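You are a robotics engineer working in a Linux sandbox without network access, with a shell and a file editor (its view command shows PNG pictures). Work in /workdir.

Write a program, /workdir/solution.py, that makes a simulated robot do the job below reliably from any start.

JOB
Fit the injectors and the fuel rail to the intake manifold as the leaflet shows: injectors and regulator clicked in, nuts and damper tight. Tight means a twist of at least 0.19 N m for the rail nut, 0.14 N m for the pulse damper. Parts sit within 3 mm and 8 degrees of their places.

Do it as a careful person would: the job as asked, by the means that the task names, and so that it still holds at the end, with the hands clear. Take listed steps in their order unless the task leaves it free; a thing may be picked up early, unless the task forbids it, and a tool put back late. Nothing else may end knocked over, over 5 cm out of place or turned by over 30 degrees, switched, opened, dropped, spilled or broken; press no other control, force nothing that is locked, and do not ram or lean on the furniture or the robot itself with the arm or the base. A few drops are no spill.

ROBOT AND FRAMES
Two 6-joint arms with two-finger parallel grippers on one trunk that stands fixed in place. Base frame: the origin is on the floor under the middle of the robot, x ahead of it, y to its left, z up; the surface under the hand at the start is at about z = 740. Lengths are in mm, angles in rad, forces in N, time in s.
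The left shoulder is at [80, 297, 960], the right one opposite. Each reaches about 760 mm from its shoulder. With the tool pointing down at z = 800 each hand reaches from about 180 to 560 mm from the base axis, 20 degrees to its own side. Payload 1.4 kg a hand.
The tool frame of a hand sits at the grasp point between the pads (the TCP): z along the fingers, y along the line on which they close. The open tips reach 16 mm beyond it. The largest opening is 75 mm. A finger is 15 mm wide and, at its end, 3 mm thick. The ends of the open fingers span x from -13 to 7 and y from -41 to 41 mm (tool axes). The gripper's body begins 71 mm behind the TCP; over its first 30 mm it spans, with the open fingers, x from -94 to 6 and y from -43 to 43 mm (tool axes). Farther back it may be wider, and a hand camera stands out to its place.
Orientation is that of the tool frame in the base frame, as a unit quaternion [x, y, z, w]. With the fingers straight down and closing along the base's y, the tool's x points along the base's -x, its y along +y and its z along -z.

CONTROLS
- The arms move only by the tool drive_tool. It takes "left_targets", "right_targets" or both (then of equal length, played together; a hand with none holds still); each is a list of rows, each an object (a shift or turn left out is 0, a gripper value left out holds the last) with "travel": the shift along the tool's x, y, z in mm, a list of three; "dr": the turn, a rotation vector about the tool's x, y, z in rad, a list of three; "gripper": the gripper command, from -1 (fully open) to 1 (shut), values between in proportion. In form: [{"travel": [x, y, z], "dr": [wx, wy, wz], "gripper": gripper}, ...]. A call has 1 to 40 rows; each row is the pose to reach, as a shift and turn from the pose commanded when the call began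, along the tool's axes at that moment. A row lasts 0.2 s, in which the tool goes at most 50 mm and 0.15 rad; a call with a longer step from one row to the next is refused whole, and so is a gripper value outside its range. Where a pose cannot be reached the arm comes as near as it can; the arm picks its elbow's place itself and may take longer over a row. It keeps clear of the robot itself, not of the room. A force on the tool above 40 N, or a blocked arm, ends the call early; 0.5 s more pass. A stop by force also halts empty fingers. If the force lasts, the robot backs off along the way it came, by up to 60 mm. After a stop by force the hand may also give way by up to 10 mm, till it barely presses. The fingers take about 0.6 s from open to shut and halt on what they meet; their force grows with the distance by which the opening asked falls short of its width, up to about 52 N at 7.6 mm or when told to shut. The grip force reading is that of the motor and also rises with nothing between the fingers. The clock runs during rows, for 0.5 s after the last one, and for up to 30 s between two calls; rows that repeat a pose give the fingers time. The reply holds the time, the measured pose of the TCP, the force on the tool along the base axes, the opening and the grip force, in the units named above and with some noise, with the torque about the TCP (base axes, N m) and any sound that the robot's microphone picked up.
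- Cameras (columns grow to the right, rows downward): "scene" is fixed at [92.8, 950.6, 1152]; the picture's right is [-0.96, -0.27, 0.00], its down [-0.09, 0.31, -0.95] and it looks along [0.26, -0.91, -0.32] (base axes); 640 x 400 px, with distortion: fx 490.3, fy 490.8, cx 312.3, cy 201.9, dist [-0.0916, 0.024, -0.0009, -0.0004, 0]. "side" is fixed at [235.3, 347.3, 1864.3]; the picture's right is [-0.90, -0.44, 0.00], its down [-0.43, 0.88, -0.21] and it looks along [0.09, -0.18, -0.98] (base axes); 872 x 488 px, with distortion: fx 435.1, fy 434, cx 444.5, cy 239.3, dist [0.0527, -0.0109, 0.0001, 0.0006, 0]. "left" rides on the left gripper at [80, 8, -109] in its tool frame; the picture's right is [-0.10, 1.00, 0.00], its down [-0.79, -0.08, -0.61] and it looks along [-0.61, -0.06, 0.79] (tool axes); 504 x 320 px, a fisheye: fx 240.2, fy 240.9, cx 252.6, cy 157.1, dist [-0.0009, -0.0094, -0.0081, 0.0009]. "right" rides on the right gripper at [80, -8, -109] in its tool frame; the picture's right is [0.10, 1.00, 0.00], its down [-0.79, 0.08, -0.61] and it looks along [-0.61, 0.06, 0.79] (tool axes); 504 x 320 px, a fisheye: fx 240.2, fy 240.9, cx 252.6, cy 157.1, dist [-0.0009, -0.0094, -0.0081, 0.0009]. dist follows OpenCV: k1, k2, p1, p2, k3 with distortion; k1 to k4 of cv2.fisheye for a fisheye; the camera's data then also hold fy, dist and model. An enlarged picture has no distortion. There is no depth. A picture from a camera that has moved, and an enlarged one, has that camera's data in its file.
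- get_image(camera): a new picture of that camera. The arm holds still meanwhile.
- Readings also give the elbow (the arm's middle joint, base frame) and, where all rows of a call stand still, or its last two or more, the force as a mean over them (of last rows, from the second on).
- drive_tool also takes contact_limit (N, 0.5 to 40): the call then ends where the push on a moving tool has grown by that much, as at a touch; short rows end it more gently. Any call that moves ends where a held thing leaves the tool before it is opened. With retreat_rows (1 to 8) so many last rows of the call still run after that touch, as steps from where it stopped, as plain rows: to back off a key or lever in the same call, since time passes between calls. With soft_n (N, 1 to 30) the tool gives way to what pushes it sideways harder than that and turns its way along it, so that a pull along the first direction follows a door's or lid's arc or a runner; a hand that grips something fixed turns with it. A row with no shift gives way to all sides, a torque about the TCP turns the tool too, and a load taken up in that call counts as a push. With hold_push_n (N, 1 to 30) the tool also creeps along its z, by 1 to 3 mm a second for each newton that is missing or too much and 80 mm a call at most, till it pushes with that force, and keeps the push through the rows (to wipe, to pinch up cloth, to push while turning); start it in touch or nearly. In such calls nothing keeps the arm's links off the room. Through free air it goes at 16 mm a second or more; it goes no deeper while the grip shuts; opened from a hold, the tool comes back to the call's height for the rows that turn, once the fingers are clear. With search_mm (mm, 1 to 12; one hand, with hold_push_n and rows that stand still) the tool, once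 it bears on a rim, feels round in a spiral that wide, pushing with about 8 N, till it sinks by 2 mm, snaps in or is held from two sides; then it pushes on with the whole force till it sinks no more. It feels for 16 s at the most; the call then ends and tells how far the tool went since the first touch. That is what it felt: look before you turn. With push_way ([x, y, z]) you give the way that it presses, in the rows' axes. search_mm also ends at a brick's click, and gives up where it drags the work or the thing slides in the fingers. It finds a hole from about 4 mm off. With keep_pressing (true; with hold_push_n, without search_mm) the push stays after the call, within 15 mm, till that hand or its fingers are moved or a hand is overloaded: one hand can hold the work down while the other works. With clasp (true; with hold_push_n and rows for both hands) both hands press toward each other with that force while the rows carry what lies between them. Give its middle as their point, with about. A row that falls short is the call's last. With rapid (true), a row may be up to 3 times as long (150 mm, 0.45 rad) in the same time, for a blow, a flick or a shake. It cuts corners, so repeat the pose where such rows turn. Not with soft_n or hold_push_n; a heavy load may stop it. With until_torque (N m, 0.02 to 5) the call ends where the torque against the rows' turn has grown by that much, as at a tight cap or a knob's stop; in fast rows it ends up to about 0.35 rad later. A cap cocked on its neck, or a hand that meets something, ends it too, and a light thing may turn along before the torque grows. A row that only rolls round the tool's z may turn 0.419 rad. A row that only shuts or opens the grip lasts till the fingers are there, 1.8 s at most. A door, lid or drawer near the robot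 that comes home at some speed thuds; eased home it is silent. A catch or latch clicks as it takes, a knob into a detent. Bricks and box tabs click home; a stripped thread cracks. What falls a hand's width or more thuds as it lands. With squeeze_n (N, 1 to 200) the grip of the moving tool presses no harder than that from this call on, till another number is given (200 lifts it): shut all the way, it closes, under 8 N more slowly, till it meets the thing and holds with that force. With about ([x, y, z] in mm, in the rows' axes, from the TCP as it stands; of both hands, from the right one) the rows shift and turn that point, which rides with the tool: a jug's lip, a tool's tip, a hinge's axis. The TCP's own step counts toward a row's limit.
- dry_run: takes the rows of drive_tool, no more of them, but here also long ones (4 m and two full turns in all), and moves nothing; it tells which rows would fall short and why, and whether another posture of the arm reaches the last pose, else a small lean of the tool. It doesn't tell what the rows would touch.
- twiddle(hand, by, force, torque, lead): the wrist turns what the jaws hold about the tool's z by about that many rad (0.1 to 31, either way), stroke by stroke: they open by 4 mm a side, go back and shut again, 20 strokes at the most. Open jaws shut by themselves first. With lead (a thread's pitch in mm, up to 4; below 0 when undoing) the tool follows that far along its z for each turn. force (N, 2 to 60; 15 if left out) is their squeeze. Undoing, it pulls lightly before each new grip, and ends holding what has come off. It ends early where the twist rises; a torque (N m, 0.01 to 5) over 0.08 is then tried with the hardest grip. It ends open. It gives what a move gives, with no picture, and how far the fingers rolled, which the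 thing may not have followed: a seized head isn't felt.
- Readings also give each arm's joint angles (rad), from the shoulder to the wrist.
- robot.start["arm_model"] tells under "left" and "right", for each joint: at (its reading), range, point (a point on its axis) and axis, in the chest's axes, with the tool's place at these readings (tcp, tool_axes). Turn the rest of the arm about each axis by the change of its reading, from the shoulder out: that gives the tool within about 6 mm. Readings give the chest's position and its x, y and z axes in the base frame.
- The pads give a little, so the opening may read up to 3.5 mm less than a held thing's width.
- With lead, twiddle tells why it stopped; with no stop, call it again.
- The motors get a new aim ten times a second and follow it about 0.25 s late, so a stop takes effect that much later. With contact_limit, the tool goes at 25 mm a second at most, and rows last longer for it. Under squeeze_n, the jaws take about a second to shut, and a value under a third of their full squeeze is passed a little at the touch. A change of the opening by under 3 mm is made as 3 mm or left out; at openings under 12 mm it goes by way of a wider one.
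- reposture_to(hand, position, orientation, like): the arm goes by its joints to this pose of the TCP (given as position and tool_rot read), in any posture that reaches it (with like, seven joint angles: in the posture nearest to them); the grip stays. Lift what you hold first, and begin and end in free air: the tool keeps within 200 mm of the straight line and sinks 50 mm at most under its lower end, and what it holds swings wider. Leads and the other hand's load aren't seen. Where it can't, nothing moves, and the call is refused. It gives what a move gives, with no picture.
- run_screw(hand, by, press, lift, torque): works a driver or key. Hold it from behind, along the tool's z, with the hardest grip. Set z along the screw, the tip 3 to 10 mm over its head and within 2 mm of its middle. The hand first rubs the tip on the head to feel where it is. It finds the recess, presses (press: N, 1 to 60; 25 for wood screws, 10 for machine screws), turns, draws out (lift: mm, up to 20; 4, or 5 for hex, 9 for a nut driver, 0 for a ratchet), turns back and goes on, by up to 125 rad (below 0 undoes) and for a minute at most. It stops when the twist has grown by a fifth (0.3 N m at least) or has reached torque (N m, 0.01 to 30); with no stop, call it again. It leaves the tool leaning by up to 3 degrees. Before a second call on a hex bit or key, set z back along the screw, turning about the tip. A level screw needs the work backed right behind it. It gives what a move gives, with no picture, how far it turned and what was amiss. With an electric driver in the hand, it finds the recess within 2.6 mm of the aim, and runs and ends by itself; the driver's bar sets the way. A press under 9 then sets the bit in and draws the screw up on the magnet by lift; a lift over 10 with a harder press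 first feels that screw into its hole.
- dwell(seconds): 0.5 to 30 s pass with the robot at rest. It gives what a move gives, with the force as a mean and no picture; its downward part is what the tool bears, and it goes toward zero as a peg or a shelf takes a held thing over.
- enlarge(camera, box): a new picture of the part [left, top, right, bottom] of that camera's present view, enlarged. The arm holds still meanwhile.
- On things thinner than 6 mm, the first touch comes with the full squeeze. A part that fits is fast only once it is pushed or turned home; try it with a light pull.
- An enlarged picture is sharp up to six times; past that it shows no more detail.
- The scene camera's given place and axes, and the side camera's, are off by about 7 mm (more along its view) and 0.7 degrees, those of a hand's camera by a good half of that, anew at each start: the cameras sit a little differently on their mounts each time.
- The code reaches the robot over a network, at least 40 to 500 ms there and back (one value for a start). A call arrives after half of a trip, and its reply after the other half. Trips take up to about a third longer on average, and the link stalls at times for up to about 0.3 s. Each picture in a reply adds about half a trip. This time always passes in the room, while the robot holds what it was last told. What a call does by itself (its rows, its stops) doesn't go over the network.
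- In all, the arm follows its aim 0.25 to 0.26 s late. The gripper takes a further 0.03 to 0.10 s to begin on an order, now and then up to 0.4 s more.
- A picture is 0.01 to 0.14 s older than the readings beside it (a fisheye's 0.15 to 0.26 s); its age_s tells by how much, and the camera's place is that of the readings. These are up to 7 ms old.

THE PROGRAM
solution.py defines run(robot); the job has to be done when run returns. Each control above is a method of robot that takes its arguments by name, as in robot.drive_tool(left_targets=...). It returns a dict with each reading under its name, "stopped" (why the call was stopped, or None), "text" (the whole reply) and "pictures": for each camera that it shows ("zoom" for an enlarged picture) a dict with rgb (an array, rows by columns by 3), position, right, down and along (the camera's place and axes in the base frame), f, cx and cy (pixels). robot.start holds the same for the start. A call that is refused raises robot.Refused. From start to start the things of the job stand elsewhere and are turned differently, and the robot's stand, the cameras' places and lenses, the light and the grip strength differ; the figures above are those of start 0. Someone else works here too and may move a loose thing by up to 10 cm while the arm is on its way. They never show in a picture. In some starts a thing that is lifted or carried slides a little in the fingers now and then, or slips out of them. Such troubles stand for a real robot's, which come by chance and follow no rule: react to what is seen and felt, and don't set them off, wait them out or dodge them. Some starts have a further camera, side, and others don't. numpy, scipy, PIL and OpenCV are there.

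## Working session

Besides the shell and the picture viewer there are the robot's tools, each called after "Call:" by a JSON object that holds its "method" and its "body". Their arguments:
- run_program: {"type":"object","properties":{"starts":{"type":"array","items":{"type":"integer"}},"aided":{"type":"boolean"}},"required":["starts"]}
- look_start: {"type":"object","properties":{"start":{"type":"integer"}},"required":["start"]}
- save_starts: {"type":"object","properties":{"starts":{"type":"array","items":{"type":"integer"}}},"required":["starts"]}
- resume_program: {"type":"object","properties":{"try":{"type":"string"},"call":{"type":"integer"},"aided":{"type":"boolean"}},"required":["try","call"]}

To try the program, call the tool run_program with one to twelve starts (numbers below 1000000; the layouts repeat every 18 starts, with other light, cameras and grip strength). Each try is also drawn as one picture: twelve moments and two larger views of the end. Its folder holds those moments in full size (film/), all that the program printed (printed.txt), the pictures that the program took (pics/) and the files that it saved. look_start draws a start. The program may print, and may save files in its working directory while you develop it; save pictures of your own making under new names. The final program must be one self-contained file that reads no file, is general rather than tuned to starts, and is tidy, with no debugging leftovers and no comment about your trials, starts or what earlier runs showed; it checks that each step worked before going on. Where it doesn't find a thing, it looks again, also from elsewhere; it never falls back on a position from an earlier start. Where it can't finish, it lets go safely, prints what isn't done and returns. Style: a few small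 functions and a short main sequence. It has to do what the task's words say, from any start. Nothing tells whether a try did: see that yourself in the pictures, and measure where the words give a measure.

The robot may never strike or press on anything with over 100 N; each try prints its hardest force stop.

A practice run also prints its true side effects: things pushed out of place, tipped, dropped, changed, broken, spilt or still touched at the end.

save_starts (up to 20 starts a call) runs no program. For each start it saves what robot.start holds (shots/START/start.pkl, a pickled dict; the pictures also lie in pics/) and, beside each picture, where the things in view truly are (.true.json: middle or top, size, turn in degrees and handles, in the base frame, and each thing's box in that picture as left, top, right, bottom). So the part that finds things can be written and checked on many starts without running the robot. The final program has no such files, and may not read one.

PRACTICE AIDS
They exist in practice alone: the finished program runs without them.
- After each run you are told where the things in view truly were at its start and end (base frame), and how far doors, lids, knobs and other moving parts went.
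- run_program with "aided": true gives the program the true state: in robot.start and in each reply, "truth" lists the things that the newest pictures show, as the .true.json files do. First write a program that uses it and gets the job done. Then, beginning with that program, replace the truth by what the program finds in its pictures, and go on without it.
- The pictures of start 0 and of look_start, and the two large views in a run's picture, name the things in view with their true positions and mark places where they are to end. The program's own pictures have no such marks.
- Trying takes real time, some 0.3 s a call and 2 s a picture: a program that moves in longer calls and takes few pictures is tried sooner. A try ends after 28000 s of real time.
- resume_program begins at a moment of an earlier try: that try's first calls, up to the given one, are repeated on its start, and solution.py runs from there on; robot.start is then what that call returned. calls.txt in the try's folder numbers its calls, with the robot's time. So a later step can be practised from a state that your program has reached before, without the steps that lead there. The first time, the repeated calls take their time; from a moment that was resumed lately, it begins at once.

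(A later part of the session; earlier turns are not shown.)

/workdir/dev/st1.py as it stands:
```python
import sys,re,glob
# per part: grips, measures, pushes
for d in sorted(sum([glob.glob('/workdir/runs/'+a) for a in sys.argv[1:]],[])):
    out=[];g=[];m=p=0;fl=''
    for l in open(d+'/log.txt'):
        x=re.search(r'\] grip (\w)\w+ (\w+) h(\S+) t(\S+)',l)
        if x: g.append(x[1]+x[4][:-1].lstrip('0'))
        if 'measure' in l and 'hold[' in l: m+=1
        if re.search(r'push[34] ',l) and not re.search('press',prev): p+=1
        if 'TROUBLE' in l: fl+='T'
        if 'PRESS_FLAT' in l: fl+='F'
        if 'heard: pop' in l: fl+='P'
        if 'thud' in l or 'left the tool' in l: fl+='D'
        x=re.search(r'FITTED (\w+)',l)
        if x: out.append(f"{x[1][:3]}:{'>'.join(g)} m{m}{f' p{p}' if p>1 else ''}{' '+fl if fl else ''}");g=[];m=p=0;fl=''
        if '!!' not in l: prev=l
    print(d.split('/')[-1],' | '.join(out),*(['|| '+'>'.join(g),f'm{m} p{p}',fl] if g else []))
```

Call:
{"method": "run_program", "body": {"starts": [20,21,22,23,26,28], "aided": true}}

```text
start 20: the program ran to its end; ended at 3479 s after 2416 calls; force stops 0; side effects: none; picture: runs/043_start20/film.png
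truly, at the start (base frame, mm): injector seal middle [490.0, 398.0, 772.0], turned -90.0 degrees; injector seal middle [514.0, 366.0, 772.0], turned -90.0 degrees; injector seal middle [490.0, 334.0, 772.0], turned -90.0 degrees; injector seal middle [514.0, 302.0, 772.0], turned -90.0 degrees; rail spacer middle [492.0, -224.0, 783.0], turned -90.0 degrees; rail spacer middle [492.0, -274.0, 783.0], turned -90.0 degrees; fuel rail middle [451.0, 80.0, 777.0], turned -95.0 degrees; fuel injector middle [666.0, 481.0, 749.0], turned 76.0 degrees; fuel injector middle [802.0, 445.0, 749.0], turned -67.0 degrees; fuel injector middle [528.0, 233.0, 760.0], turned 72.0 degrees; fuel injector middle [427.0, 424.0, 749.0], turned -8.0 degrees; rail nut middle [552.0, -224.0, 771.0], turned -90.0 degrees; rail nut middle [552.0, -274.0, 771.0], turned -90.0 degrees; pressure regulator middle [413.0, -177.0, 758.0], turned -179.0 degrees; pulse damper middle [522.0, -317.0, 781.0], turned -90.0 degrees; fittings board middle [567.0, -269.0, 753.0], turned -90.0 degrees
truly, at the end (base frame, mm): injector seal middle [575.0, -82.0, 789.0], turned -110.0 degrees; injector seal middle [568.0, 88.0, 796.0], turned -68.0 degrees; injector seal middle [575.0, 6.0, 789.0], turned -111.0 degrees; injector seal middle [492.0, 149.0, 746.0], turned -49.0 degrees; rail spacer middle [492.0, -224.0, 783.0], turned -90.0 degrees; rail spacer middle [492.0, -274.0, 783.0], turned -90.0 degrees; fuel rail middle [451.0, 80.0, 777.0], turned -96.0 degrees; fuel injector middle [566.0, 182.0, 816.0], turned -89.0 degrees; fuel injector middle [802.0, 445.0, 749.0], turned -67.0 degrees; fuel injector middle [566.0, -82.0, 816.0], turned -91.0 degrees; fuel injector middle [566.0,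 6.0, 816.0], turned -88.0 degrees; rail nut middle [552.0, -224.0, 771.0], turned -90.0 degrees; rail nut middle [552.0, -274.0, 771.0], turned -90.0 degrees; pressure regulator middle [413.0, -177.0, 758.0], turned -179.0 degrees; pulse damper middle [522.0, -317.0, 781.0], turned -90.0 degrees; injector rack middle [575.0, 350.0, 753.0], turned -90.0 degrees
Trouble: the injector is not where it was.
Trouble: the left arm was stopped on its way.
Trouble: the injector is not where it was.
Trouble: the injector does not go into its seat.
Trouble: the injector does not go into its seat.
Trouble: the injector does not go into its seat.
Trouble: the injector does not go into its seat.
Trouble: the injector does not come to rest over its place.
Trouble: the injector does not go into its seat.
Trouble: the injector does not go into its seat.
Trouble: the injector cannot be brought to its place as it lies.
Trouble: the injector cannot be brought to its place as it lies.
Trouble: the injector cannot be brought to its place as it lies.
Trouble: the injector cannot be brought to its place as it lies.
Trouble: the injector cannot be brought to its place as it lies.
Trouble: the injector cannot be brought to its place as it lies.
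Trouble: the injector cannot be brought to its place as it lies.
Trouble: the injector cannot be brought to its place as it lies.
Trouble: the injector cannot be brought to its place as it lies.

start 21: the program ran to its end; ended at 2911 s after 1536 calls; force stops 0; side effects: none; picture: runs/043_start21/film.png
truly, at the start (base frame, mm): injector seal middle [292.0, 249.0, 772.0], turned -90.0 degrees; injector seal middle [315.0, 217.0, 772.0], turned -90.0 degrees; injector seal middle [291.0, 185.0, 772.0], turned -90.0 degrees; injector seal middle [315.0, 153.0, 772.0], turned -90.0 degrees; rail spacer middle [393.0, -436.0, 783.0], turned -67.0 degrees; rail spacer middle [413.0, -482.0, 783.0], turned -67.0 degrees; fuel rail middle [316.0, -66.0, 777.0], turned -92.0 degrees; fuel injector middle [606.0, 303.0, 749.0], turned -21.0 degrees; fuel injector middle [443.0, 336.0, 749.0], turned -158.0 degrees; fuel injector middle [538.0, 180.0, 749.0], turned 180.0 degrees; fuel injector middle [437.0, 109.0, 753.0], turned 69.0 degrees; rail nut middle [448.0, -413.0, 771.0], turned -67.0 degrees; rail nut middle [468.0, -459.0, 771.0], turned -67.0 degrees; pressure regulator middle [283.0, -327.0, 758.0], turned 70.0 degrees; pulse damper middle [457.0, -510.0, 781.0], turned -67.0 degrees; number three inlet cap middle [383.0, 460.0, 762.0], turned -90.0 degrees
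truly, at the end (base frame, mm): injector seal middle [425.0, -56.0, 789.0], turned 179.0 degrees; injector seal middle [425.0, -231.0, 789.0], turned -90.0 degrees; injector seal middle [425.0, -144.0, 789.0], turned -27.0 degrees; injector seal middle [425.0, 32.0, 789.0], turned 73.0 degrees; rail spacer middle [451.0, -188.0, 855.0], turned 7.0 degrees; rail spacer middle [452.0, -12.0, 855.0], turned -33.0 degrees; fuel rail middle [440.0, -100.0, 867.0], turned -90.0 degrees; fuel injector middle [416.0, 32.0, 816.0], turned -89.0 degrees; fuel injector middle [416.0, -56.0, 816.0], turned -90.0 degrees; fuel injector middle [416.0, -144.0, 816.0], turned -90.0 degrees; fuel injector middle [416.0, -232.0, 816.0], turned -90.0 degrees; rail nut middle [451.0, -188.0, 883.0], turned -63.0 degrees; rail nut middle [451.0, -12.0, 883.0], turned 83.0 degrees; pressure regulator middle [425.0, -267.0, 902.0], turned -89.0 degrees; pulse damper middle [426.0, 60.0, 896.0], turned 22.0 degrees; number three inlet cap middle [383.0, 460.0, 762.0], turned -90.0 degrees
Trouble: the right arm falls short.

start 22: the program ran to its end; ended at 2756 s after 1463 calls; force stops 2, the hardest at 45 N; side effects: none; picture: runs/043_start22/film.png
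truly, at the start (base frame, mm): injector seal middle [390.0, 298.0, 772.0], turned -90.0 degrees; injector seal middle [414.0, 266.0, 772.0], turned -90.0 degrees; injector seal middle [390.0, 234.0, 772.0], turned -90.0 degrees; injector seal middle [414.0, 202.0, 772.0], turned -90.0 degrees; rail spacer middle [373.0, -301.0, 783.0], turned -90.0 degrees; rail spacer middle [373.0, -351.0, 783.0], turned -90.0 degrees; fuel rail middle [381.0, -31.0, 777.0], turned -92.0 degrees; fuel injector middle [519.0, 142.0, 755.0], turned -32.0 degrees; fuel injector middle [429.0, 426.0, 749.0], turned 141.0 degrees; fuel injector middle [316.0, 235.0, 749.0], turned -1.0 degrees; fuel injector middle [542.0, 391.0, 749.0], turned 132.0 degrees; rail nut middle [433.0, -301.0, 771.0], turned -90.0 degrees; rail nut middle [433.0, -351.0, 771.0], turned -90.0 degrees; pressure regulator middle [483.0, -472.0, 758.0], turned -4.0 degrees; pulse damper middle [402.0, -394.0, 781.0], turned -90.0 degrees; yellow nut driver middle [517.0, -388.0, 808.0], turned -90.0 degrees
truly, at the end (base frame, mm): injector seal middle [476.0, 82.0, 789.0], turned 51.0 degrees; injector seal middle [476.0, -182.0, 790.0], turned -64.0 degrees; injector seal middle [476.0, -94.0, 789.0], turned -54.0 degrees; injector seal middle [476.0, -6.0, 789.0], turned -138.0 degrees; rail spacer middle [502.0, -137.0, 855.0], turned -26.0 degrees; rail spacer middle [501.0, 38.0, 855.0], turned -103.0 degrees; fuel rail middle [490.0, -51.0, 867.0], turned -90.0 degrees; fuel injector middle [468.0, -180.0, 816.0], turned -105.0 degrees; fuel injector middle [468.0, -6.0, 816.0], turned -94.0 degrees; fuel injector middle [468.0, 82.0, 816.0], turned -89.0 degrees; fuel injector middle [468.0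, -94.0, 816.0], turned -91.0 degrees; rail nut middle [433.0, -301.0, 771.0], turned -90.0 degrees; rail nut middle [433.0, -351.0, 771.0], turned -90.0 degrees; pressure regulator middle [483.0, -472.0, 758.0], turned -4.0 degrees; pulse damper middle [402.0, -394.0, 781.0], turned -90.0 degrees; yellow nut driver middle [517.0, -388.0, 808.0], turned -90.0 degrees
Trouble: the injector is not where it was.
Trouble: the right hand did not get the injector.
Trouble: the right hand did not get the injector.
Trouble: the right hand did not get the injector.
Trouble: the right hand did not get the injector.
Trouble: the right hand did not get the injector.
Trouble: the right hand did not get the injector.
Trouble: the right hand did not get the injector.
Trouble: the right hand did not get the injector.
Trouble: the rail is not where it was.
Trouble: the left arm falls short.
Trouble: the rail cannot be brought to its place as it lies.
Trouble: the rail cannot be brought to its place as it lies.
Trouble: the rail is not where it was.
Trouble: the right arm was stopped on its way.
Trouble: the right arm was stopped on its way.
Trouble: the right arm was stopped on its way.
Trouble: the right arm was stopped on its way.

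start 23: the simulator could not run this start; take another

start 26: the program ran to its end; ended at 3090 s after 2052 calls; force stops 0; side effects: none; picture: runs/043_start26/film.png
truly, at the start (base frame, mm): injector seal middle [390.0, 248.0, 772.0], turned -90.0 degrees; injector seal middle [414.0, 216.0, 772.0], turned -90.0 degrees; injector seal middle [390.0, 184.0, 772.0], turned -90.0 degrees; injector seal middle [414.0, 152.0, 772.0], turned -90.0 degrees; rail spacer middle [465.0, -417.0, 783.0], turned -73.0 degrees; rail spacer middle [480.0, -465.0, 783.0], turned -73.0 degrees; fuel rail middle [306.0, -110.0, 763.0], turned -84.0 degrees; fuel injector middle [415.0, 59.0, 752.0], turned 176.0 degrees; fuel injector middle [693.0, 268.0, 749.0], turned -109.0 degrees; fuel injector middle [598.0, 222.0, 749.0], turned 175.0 degrees; fuel injector middle [686.0, 112.0, 749.0], turned -37.0 degrees; rail nut middle [523.0, -400.0, 771.0], turned -73.0 degrees; rail nut middle [537.0, -447.0, 771.0], turned -73.0 degrees; pressure regulator middle [304.0, -432.0, 758.0], turned -79.0 degrees; pulse damper middle [521.0, -497.0, 781.0], turned -73.0 degrees; rail rest middle [342.0, -193.0, 754.0], turned -84.0 degrees
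truly, at the end (base frame, mm): injector seal middle [475.0, 32.0, 789.0], turned -94.0 degrees; injector seal middle [475.0, -144.0, 789.0], turned -78.0 degrees; injector seal middle [475.0, -56.0, 789.0], turned -102.0 degrees; injector seal middle [475.0, -232.0, 789.0], turned -107.0 degrees; rail spacer middle [501.0, -189.0, 855.0], turned -71.0 degrees; rail spacer middle [502.0, -12.0, 855.0], turned -27.0 degrees; fuel rail middle [490.0, -100.0, 867.0], turned -90.0 degrees; fuel injector middle [466.0, -144.0, 816.0], turned -90.0 degrees; fuel injector middle [466.0, 32.0, 816.0], turned -90.0 degrees; fuel injector middle [466.0, -56.0, 816.0], turned -92.0 degrees; fuel injector middle [466.0, -232.0, 816.0], turned -88.0 degrees; rail nut middle [501.0, -12.0, 883.0], turned -49.0 degrees; rail nut middle [501.0, -188.0, 883.0], turned -67.0 degrees; pressure regulator middle [475.0, -267.0, 902.0], turned -87.0 degrees; pulse damper middle [476.0, 60.0, 896.0], turned 24.0 degrees; number three inlet cap middle [433.0, 460.0, 762.0], turned -90.0 degrees
Trouble: the right arm was stopped on its way.
Trouble: the left arm falls short.
Trouble: the left arm falls short.

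start 28: the program ran to its end; ended at 3114 s after 1896 calls; force stops 0; side effects: none; picture: runs/043_start28/film.png
truly, at the start (base frame, mm): injector seal middle [513.0, 275.0, 772.0], turned -86.0 degrees; injector seal middle [539.0, 244.0, 772.0], turned -86.0 degrees; injector seal middle [518.0, 211.0, 772.0], turned -86.0 degrees; injector seal middle [544.0, 181.0, 772.0], turned -86.0 degrees; rail spacer middle [439.0, -435.0, 783.0], turned -61.0 degrees; rail spacer middle [464.0, -479.0, 783.0], turned -61.0 degrees; fuel rail middle [435.0, -101.0, 777.0], turned -83.0 degrees; fuel injector middle [698.0, 321.0, 749.0], turned 76.0 degrees; fuel injector middle [399.0, 218.0, 749.0], turned 37.0 degrees; fuel injector middle [403.0, 359.0, 749.0], turned 46.0 degrees; fuel injector middle [710.0, 118.0, 749.0], turned 63.0 degrees; rail nut middle [492.0, -406.0, 771.0], turned -61.0 degrees; rail nut middle [516.0, -450.0, 771.0], turned -61.0 degrees; pressure regulator middle [692.0, -214.0, 758.0], turned 75.0 degrees; pulse damper middle [511.0, -502.0, 781.0], turned -61.0 degrees; number three inlet cap middle [483.0, 460.0, 762.0], turned -90.0 degrees
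truly, at the end (base frame, mm): injector seal middle [525.0, 32.0, 789.0], turned -130.0 degrees; injector seal middle [525.0, -232.0, 789.0], turned 169.0 degrees; injector seal middle [525.0, -144.0, 789.0], turned -119.0 degrees; injector seal middle [525.0, -56.0, 789.0], turned -73.0 degrees; rail spacer middle [551.0, -189.0, 855.0], turned -31.0 degrees; rail spacer middle [552.0, -12.0, 855.0], turned -30.0 degrees; fuel rail middle [540.0, -100.0, 867.0], turned -90.0 degrees; fuel injector middle [516.0, -56.0, 816.0], turned -89.0 degrees; fuel injector middle [516.0, -144.0, 816.0], turned -89.0 degrees; fuel injector middle [516.0, -232.0, 816.0], turned -89.0 degrees; fuel injector middle [516.0, 32.0, 816.0], turned -91.0 degrees; rail nut middle [551.0, -188.0, 883.0], turned -64.0 degrees; rail nut middle [551.0, -12.0, 883.0], turned -52.0 degrees; pressure regulator middle [692.0, -214.0, 758.0], turned 75.0 degrees; pulse damper middle [511.0, -502.0, 781.0], turned -61.0 degrees; number three inlet cap middle [483.0, 460.0, 762.0], turned -90.0 degrees
Trouble: the injector is not where it was.
Trouble: the left arm falls short.
Trouble: the injector is not where it was.
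Trouble: the injector is not where it was.
Trouble: the injector is not where it was.
Trouble: the regulator cannot be brought to its place as it lies.
Trouble: the regulator cannot be brought to its place as it lies.
Trouble: the regulator cannot be brought to its place as it lies.
Trouble: the regulator cannot be brought to its place as it lies.
Trouble: the regulator cannot be brought to its place as it lies.
Trouble: the regulator cannot be brought to its place as it lies.
Trouble: the regulator cannot be brought to its place as it lies.
Trouble: the regulator cannot be brought to its place as it lies.
Trouble: the regulator cannot be brought to its place as it lies.
```

```bash
cd /workdir; awk 'NR%4==0' /tmp/mem.txt | tr '\n' ';'; echo; python3 dev/st1.py '043_start*'; for s in 20 21 22 26 28; do grep -E "SURVEY|FITTED" runs/043_start$s/log.txt | sed -n '1p;$p'; done; grep -h -B3 "  thread" runs/043_start*/log.txt | sed -E 's/^\[ *([0-9]+) +[0-9]+\]/\1/; s/ x\[[^]]*\]//g; s/ +/ /g; s/\[ /[/g' | grep -E "push|thread" | cut -c1-120
```

```text
22:40 2709 2.50;22:44 3549 1.29;22:48 3970 1.71;22:53 3899 10.28;22:58 3900 12.25;23:04 3899 10.61;23:20 3549 3.57;23:24 3595 1.31;23:28 3676 1.16;23:32 3053 0.41;23:36 2419 1.28;23:40 1075 0.24;23:44 1090 0.25;
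043_start20 sea:l.6 m4 | sea:l.6 m3 p3 FF | sea:l.6 m4 | sea:l.7 m3 | inj:l1.2>l1.2>l1.5>r.6 m2 TDT | inj:l1.8>r.6 m6 | inj:l2.4>l2.1>r.9>l2.1>r.9>l2.4>r.9>l2.4>r.9>l2.7>r.9 m123 p32 TTTTTTTT
043_start21 sea:l.0 m3 | sea:r.3 m3 | sea:l.0 m6 | sea:r.6 m4 | inj:l2.1>r.0 m7 | inj:l1.5>r.0 m2 | inj:l1.2>r.0 m6 | inj:l1.5>r.3 m3 | spa:r.4 m2 | spa:r.4 m2 | rai:r1.8 m4 | nut:r.1 m3 | nut:r.3 m6 T | reg:r1.5>l2.7>r.0 m3 | dam:r.4 m2
043_start22 sea:l.0 m8 | sea:l.0 m9 | sea:l.6 m3 p2 F | sea:l.7 m5 | inj:l1.5>r.3 m2 | inj:l2.1>l2.1>r.3 m2 T | inj:l2.1>r.6>r.3 m4 T | inj:l1.8>r.6>r.6>r.6>r.6>r.6>r.6>r.6>r.6 m6 TTTTTTT | spa:r.4 m2 | spa:r.6 m3 || r2.1>l2.1>r1.5>r1.5>r.3>r.3 m4 p1 TTTTTPTPTPTP
043_start23 sea:l.0 m5 | sea:l.0 m7 | sea:l.0 m4 | sea:l.6 m3 | inj:l2.1>r.3 m2 | inj:l1.5>r.3 m2 | inj:l1.2>r.0 m2 | inj:l1.5>r.6 m2 | spa:r.4 m2 | spa:r.4 m2 || l1.8>r2.1>l1.5 m0 p0 
043_start26 sea:l.0 m4 | sea:r.6 m2 | sea:r.6 m3 | sea:l.6 m4 | inj:l1.2>r.0 m3 | inj:l.9>r2.1>l.3 m5 | inj:l1.2>r.3 m2 | inj:l1.6>r2.7>l.6 m2 | spa:r.4 m4 | spa:r.4 m5 | rai:r1.8 m16 p3 | nut:r.3 m6 | nut:r.4 m8 | reg:r1.8>l1.2 m5 | dam:r.6>r.6 m7 DTTT
043_start28 sea:l.6 m4 | sea:l.6 m4 | sea:l.7 m8 p2 F | sea:l.0>r.1 m8 p2 | inj:l2.1>r.0 m4 | inj:l2.1>r.3 m8 | inj:l2.4>l2.4>l2.4>l2.4>l2.4>l2.4>r.3 m3 TTTTT | inj:l2.2>r.6 m4 | spa:r.4 m2 | spa:r.6 m3 | rai:r1.8 m5 | nut:r.3 m5 | nut:r.6 m6
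[ 128   176] SURVEY {} [577.42  51.37 740.  ] cpu 53s mem 398M
[2300  4000] FITTED injector 3308s cpu 579s mem 723M
[ 134   178] SURVEY {} [ 441.68 -102.42  740.  ] cpu 48s mem 396M
[1534  3340] FITTED damper 2900s cpu 422s mem 670M
[ 130   186] SURVEY {} [464.25 -52.94 740.  ] cpu 49s mem 398M
[1261  2975] FITTED spacer 2333s cpu 409s mem 712M
[ 166   207] SURVEY {} [471.75 -99.44 740.  ] cpu 57s mem 435M
[2050  3672] FITTED damper 3080s cpu 485s mem 686M
[ 132   180] SURVEY {} [ 527.04 -101.55  740.  ] cpu 52s mem 398M
[1780  3441] FITTED nut 2864s cpu 488s mem 646M
1030 push4 r F [-2.6 -1.1 2.3] gap 12.2 load [25.4 -87.6 144.9] z[0.01 -0. 1. ]
1032 push-3 r F [-2.5 -1.1 -9.5] gap 12.2 load [25.3 -88.6 146.5] z[0.01 0. 1. ]
1032 thread True true [451.0, -188.0, 890.0] -104.0 0
1208 push4 r F [-3. -2.3 4.7] gap 12.2 load [25.4 88.7 143.4] z[-0. -0.01 1. ]
1210 push-3 r F [3.7 3. -2.2] gap 12.2 load [25.3 88.4 145.2] z[-0. 0. 1.]
1210 thread True true [451.0, -12.0, 890.0] 47.0 0
1469 push4 r F [0.9 0.7 8.1] gap 30.0 load [-0.8 160.9 144.3] z[0. -0.01 1. ]
1471 push-3 r F [0.1 0.1 -4.2] gap 30.0 load [-0.3 162. 145.6] z[-0.01 -0.01 1. ]
1471 thread True true [426.0, 60.0, 900.0] -37.0 0
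1277 push4 r F [1.6 0. 5.4] gap 12.0 load [26.2 -88.9 143.6] z[-0. -0.01 1. ]
1279 push-3 r F [-1.8 0.7 -3.5] gap 12.0 load [26.4 -88.3 144.4] z[-0. -0. 1.]
1279 thread True true [501.0, -188.0, 890.0] -104.0 0
1484 push4 r F [-2.7 -0.9 5.6] gap 12.0 load [26.2 87.3 143.7] z[-0.01 -0.01 1. ]
1486 push-3 r F [-3.2 -2.1 -5.8] gap 12.0 load [26.5 87.7 145.2] z[-0.01 0. 1. ]
1486 thread True true [501.0, -12.0, 890.0] -88.0 0
1971 push4 r F [0. -0.1 7. ] gap 30.0 load [0.8 160. 142.5] z[0. -0.01 1. ]
1973 push-3 r F [-1. -2.3 -6. ] gap 30.0 load [-0. 160. 144.3] z[0. -0.01 1. ]
1973 thread True true [476.0, 60.0, 900.0] -36.0 0
1349 push4 r F [1.9 0.8 6.3] gap 11.8 load [26.2 -88.4 144.3] z[-0.01 -0. 1. ]
1351 push-3 r F [-6.6 -0.8 -7.1] gap 11.8 load [25.6 -87.2 145.5] z[0.01 0.01 1. ]
1351 thread True true [551.0, -188.0, 890.0] -103.0 0
1560 push4 r F [-1.8 -0.8 5. ] gap 11.8 load [26.2 89. 143.1] z[-0.02 -0.05 1. ]
1562 push-3 r F [3.5 2.5 -3.1] gap 11.8 load [27. 90. 144.5] z[-0.05 -0. 1. ]
1562 thread True true [551.0, -12.0, 890.0] -88.0 0
```

```bash
cd /workdir && awk '/FITTED seal/{n++} n>=4' runs/043_start22/log.txt | sed -E 's/^\[ *([0-9]+) +[0-9]+\]/\1/; s/ x\[[^]]*\]//g; s/ +/ /g; s/\[ /[/g' | grep -vE "measure|push|press" | cut -c1-150 | head -90
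```

```text
541 FITTED seal 918s cpu 91s mem 626M
542 grip left injector h27 t1.50 [80.2 214. 14. ] z[-0.95 -0.32 0.05]
546 look left injector 0.57 moved [-2.7 0.9 0.6] [77.7 214.5 14. ] z[-0.95 -0.31 0.07]
553 look left injector 0.60 moved [0.4 0.3 0.5] [78.1 214.7 14.9] z[-0.95 -0.31 0.06]
559 gripped l F [4.5 -0.5 1.5] gap 15.7 [51.7 206.8 15.2]
562 hold left 0.63 [-0.4 0.5 0.2 0.5 -0.1 3.6] gap 15.7
565 hold left 0.65 [-0.2 0.2 -0.1 0.1 0.1 -0.3] gap 15.7
565 grip right injector h72 t0.30 [-55.5 137.4 181.4] z[-0.7 -0.55 0.45]
570 look right injector 0.61 moved [0.9 -3. -1.2] [-54.9 134.7 180.2] z[-0.7 -0.55 0.46]
576 look right injector 0.62 moved [0.3 0.7 0.2] [-54.3 135.1 180.2] z[-0.7 -0.55 0.46]
582 gripped r F [-0.2 0.3 0.2] gap 9.8 [-104.8 95.1 212.9]
587 hold right 0.58 [3.7 -1.1 0.3 -0.7 -3. -1.7] gap 9.8
614 !! drive_tool None {} ['heard: snap']
626 seated True true [466.0, -182.0, 816.0] -90.0 0
626 FITTED injector 1077s cpu 101s mem 626M
627 grip left injector h27 t2.10 [47.2 409.4 12.6] z[0.75 0.67 0.02]
632 look left injector 0.02 moved [0. 0. 0.] [47.2 409.4 12.6] z[0.75 0.67 0.02]
632 TROUBLE the injector is not where it was <look <grip <pick_up <fetch <insert <fit_part <carry_out <work
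636 recovered None
636 LOOK_FOR injector [535.86 389.18 752.88]
646 inspect injector [499. 447. 751.] 0.62 [-4.3 463.9 14.3] z[0.78 0.63 0.01]
646 grip left injector h27 t2.10 [-4.3 463.9 14.3] z[0.78 0.63 0.01]
650 look left injector 0.58 moved [0.5 1.2 -0.4] [-3.6 465. 13.5] z[0.77 0.64 0.02]
657 look left injector 0.45 moved [-2.6 -2.6 1.6] [-6.3 462.5 16.7] z[0.77 0.63 -0.01]
663 gripped l F [-1.1 0.2 -1. ] gap 15.7 [14.8 478.8 16.8]
666 hold left 0.40 [-0.4 1.6 0.3 0.8 1. 2.8] gap 15.7
670 hold left 0.55 [0.4 0.6 1.2 -0. -0.9 0.7] gap 15.7
670 grip right injector h72 t0.30 [-14.3 130.9 269.8] z[0.11 -0.93 0.34]
674 look right injector 0.55 moved [2.4 -0.1 -1.6] [-11.1 130.6 267.3] z[0.09 -0.93 0.36]
681 look right injector 0.56 moved [-1.5 1. -0.1] [-13.7 131.7 268. ] z[0.12 -0.93 0.35]
687 gripped r F [0.4 -0.8 0.4] gap 9.8 [-4.4 64.1 292. ]
693 hold right 0.54 [0.7 -1.5 0.6 -1. -0.7 -1.5] gap 9.8
718 !! drive_tool None {} ['heard: snap']
729 seated True true [466.0, -94.0, 816.0] -89.0 0
729 FITTED injector 1271s cpu 120s mem 626M
731 grip left injector h27 t2.10 [-60.5 442.5 10. ] z[0.63 0.78 0.01]
736 look left injector 0.59 moved [-3.2 1.8 2.6] [-63.6 444.3 12.1] z[0.63 0.78 0.02]
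741 look left injector 0.52 moved [-1.9 0.1 1.5] [-65.4 444.3 13.9] z[0.62 0.78 0.02]
746 gripped l F [2.6 0. 0. ] gap 15.4 [-49. 465.3 14.5]
749 hold left 0.51 [-0. 0.2 0.9 -0.4 0. 0.6] gap 15.4
753 hold left 0.47 [0. -0. 0.1 -0.2 0.2 0.3] gap 15.4
753 grip right injector h72 t0.60 [-55.9 135.6 303.3] z[0.27 -0.95 0.13]
757 look right injector 0.58 moved [3.1 0.1 -4.4] [-52.7 135.7 299. ] z[0.27 -0.95 0.13]
762 look right injector 0.60 moved [-1. 0.7 0.7] [-53.2 136.2 298.9] z[0.26 -0.95 0.15]
770 TROUBLE the right hand did not get the injector <grip <hand_over <fetch <insert <fit_part <carry_out <work
775 recovered None
778 hold left 0.54 [0.1 0.1 0.4 -0.4 -0.6 0.4] gap 15.4
778 grip right injector h72 t0.30 [-19.3 140.1 268.7] z[-0.55 -0.83 0.08]
782 look right injector 0.66 moved [-0.9 0.9 -4.6] [-20.7 141.1 263.4] z[-0.54 -0.83 0.1 ]
789 look right injector 0.59 moved [1.4 -0.7 0.5] [-19.2 140.3 263.9] z[-0.55 -0.83 0.1 ]
795 gripped r F [0.3 -0.5 0.2] gap 9.8 [-58.6 80.3 270.6]
801 hold right 0.49 [0.1 1.2 0.2 1.1 -0.4 -0.7] gap 9.8
848 !! drive_tool None {} ['heard: snap']
859 seated True true [466.0, -5.0, 816.0] -94.0 0
859 FITTED injector 1595s cpu 371s mem 626M
861 grip left injector h27 t1.80 [-165.3 325.1 9. ] z[-0.02 -1. 0.03]
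866 look left injector 0.57 moved [-4.3 1.9 -0.7] [-170.2 326.9 8.5] z[-0.01 -1. 0.03]
871 look left injector 0.61 moved [-0.5 -0.9 -0.3] [-170.7 326. 8.1] z[-0.01 -1. 0.04]
873 FORCE l F [-0.7 6.9 11.8] gap 30.2 [-169.6 300. 9.6]
875 gripped l F [-1.9 -0.4 3.3] gap 15.7 [-169.2 299.4 9.6]
878 hold left 0.65 [-0.8 -0.9 0.9 -1. 1. 0.3] gap 15.7
882 hold left 0.64 [0.4 -0.3 0. -1.5 -0.5 1.9] gap 15.7
882 grip right injector h72 t0.60 [-55.6 134.6 301.6] z[0.29 -0.95 0.13]
886 look right injector 0.57 moved [2.4 1.1 -3.7] [-52.6 135.4 296.9] z[0.28 -0.95 0.16]
893 look right injector 0.59 moved [-0.4 -0.2 0.2] [-53. 135.1 296.7] z[0.27 -0.95 0.16]
901 TROUBLE the right hand did not get the injector <grip <hand_over <fetch <insert <fit_part <carry_out <work
906 recovered None
909 hold left 0.64 [0.2 0.1 0. 0.2 -0.4 0.7] gap 15.7
909 grip right injector h72 t0.60 [-55.6 135.3 305.6] z[0.27 -0.95 0.14]
913 look right injector 0.57 moved [0.9 0.2 -3.9] [-54.4 135.3 300.9] z[0.26 -0.95 0.16]
918 look right injector 0.61 moved [-0.5 0.3 0.3] [-54.9 135.4 300.7] z[0.25 -0.95 0.17]
924 TROUBLE the right hand did not get the injector <grip <hand_over <fetch <insert <fit_part <carry_out <work
929 recovered None
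932 hold left 0.65 [0.1 -0.1 -0. -0.1 -0.1 0.4] gap 15.7
932 grip right injector h72 t0.60 [-56.3 135.4 302.1] z[0.27 -0.95 0.14]
936 look right injector 0.59 moved [0.8 1.8 -3.6] [-55.4 136.9 297.9] z[0.26 -0.95 0.16]
942 look right injector 0.60 moved [0.1 -0.5 -0.2] [-55.1 136.2 297. ] z[0.26 -0.95 0.17]
947 TROUBLE the right hand did not get the injector <grip <hand_over <fetch <insert <fit_part <carry_out <work
952 recovered None
955 hold left 0.65 [0.1 0. 0. 0. -0.1 -0.2] gap 15.7
955 grip right injector h72 t0.60 [-56. 132.5 304.2] z[0.27 -0.95 0.14]
959 look right injector 0.58 moved [1.2 2.5 -4.3] [-55.3 134.7 299.8] z[0.28 -0.95 0.14]
963 look right injector 0.59 moved [-0.2 -0.4 0.1] [-55. 134.1 298.9] z[0.26 -0.95 0.17]
971 TROUBLE the right hand did not get the injector <grip <hand_over <fetch <insert <fit_part <carry_out <work
976 recovered None
979 hold left 0.64 [-0. -0.1 -0. -0.2 0. 0.2] gap 15.7
979 grip right injector h72 t0.60 [-57. 137.1 304.5] z[0.27 -0.95 0.14]
983 look right injector 0.59 moved [1.1 1.4 -4.2] [-56. 138.2 299.7] z[0.26 -0.95 0.15]
988 look right injector 0.61 moved [-0.3 0.2 0.5] [-56.5 138.3 299.9] z[0.27 -0.95 0.16]
993 TROUBLE the right hand did not get the injector <grip <hand_over <fetch <insert <fit_part <carry_out <work
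```

```bash
cd /workdir; ls; wc -l src/*.py; ls runs | tail -20; tail -3 /tmp/mem.txt; free -m
```

```text
__pycache__
base.py
build.sh
dev
kin.py
mont.py
pics
res.sh
runs
shots
solution.py
src
start0
t.py
   251 src/a_geometry.py
   155 src/b_models.py
   138 src/c_view.py
   204 src/d_arm.py
   154 src/e_routes.py
   156 src/f_sight.py
   165 src/g_find.py
   216 src/h_survey.py
   158 src/i_plan.py
   188 src/j_handle.py
    74 src/k_screw.py
   169 src/l_job.py
    92 src/m_main.py
  2120 total
036_start3
036_start4
036_start5
036_start6
036_start7
036_start8
036_start9
037_start7
037_start9
038_start9
039_start9
040_start11
041_start9
042_start11
043_start20
043_start21
043_start22
043_start23
043_start26
043_start28
23:46 464 0.29
23:47 382 0.10
23:48 380 0.04
               total        used        free      shared  buff/cache   available
Mem:            3984         384        3348          13         496        3600
Swap:              0           0           0
```

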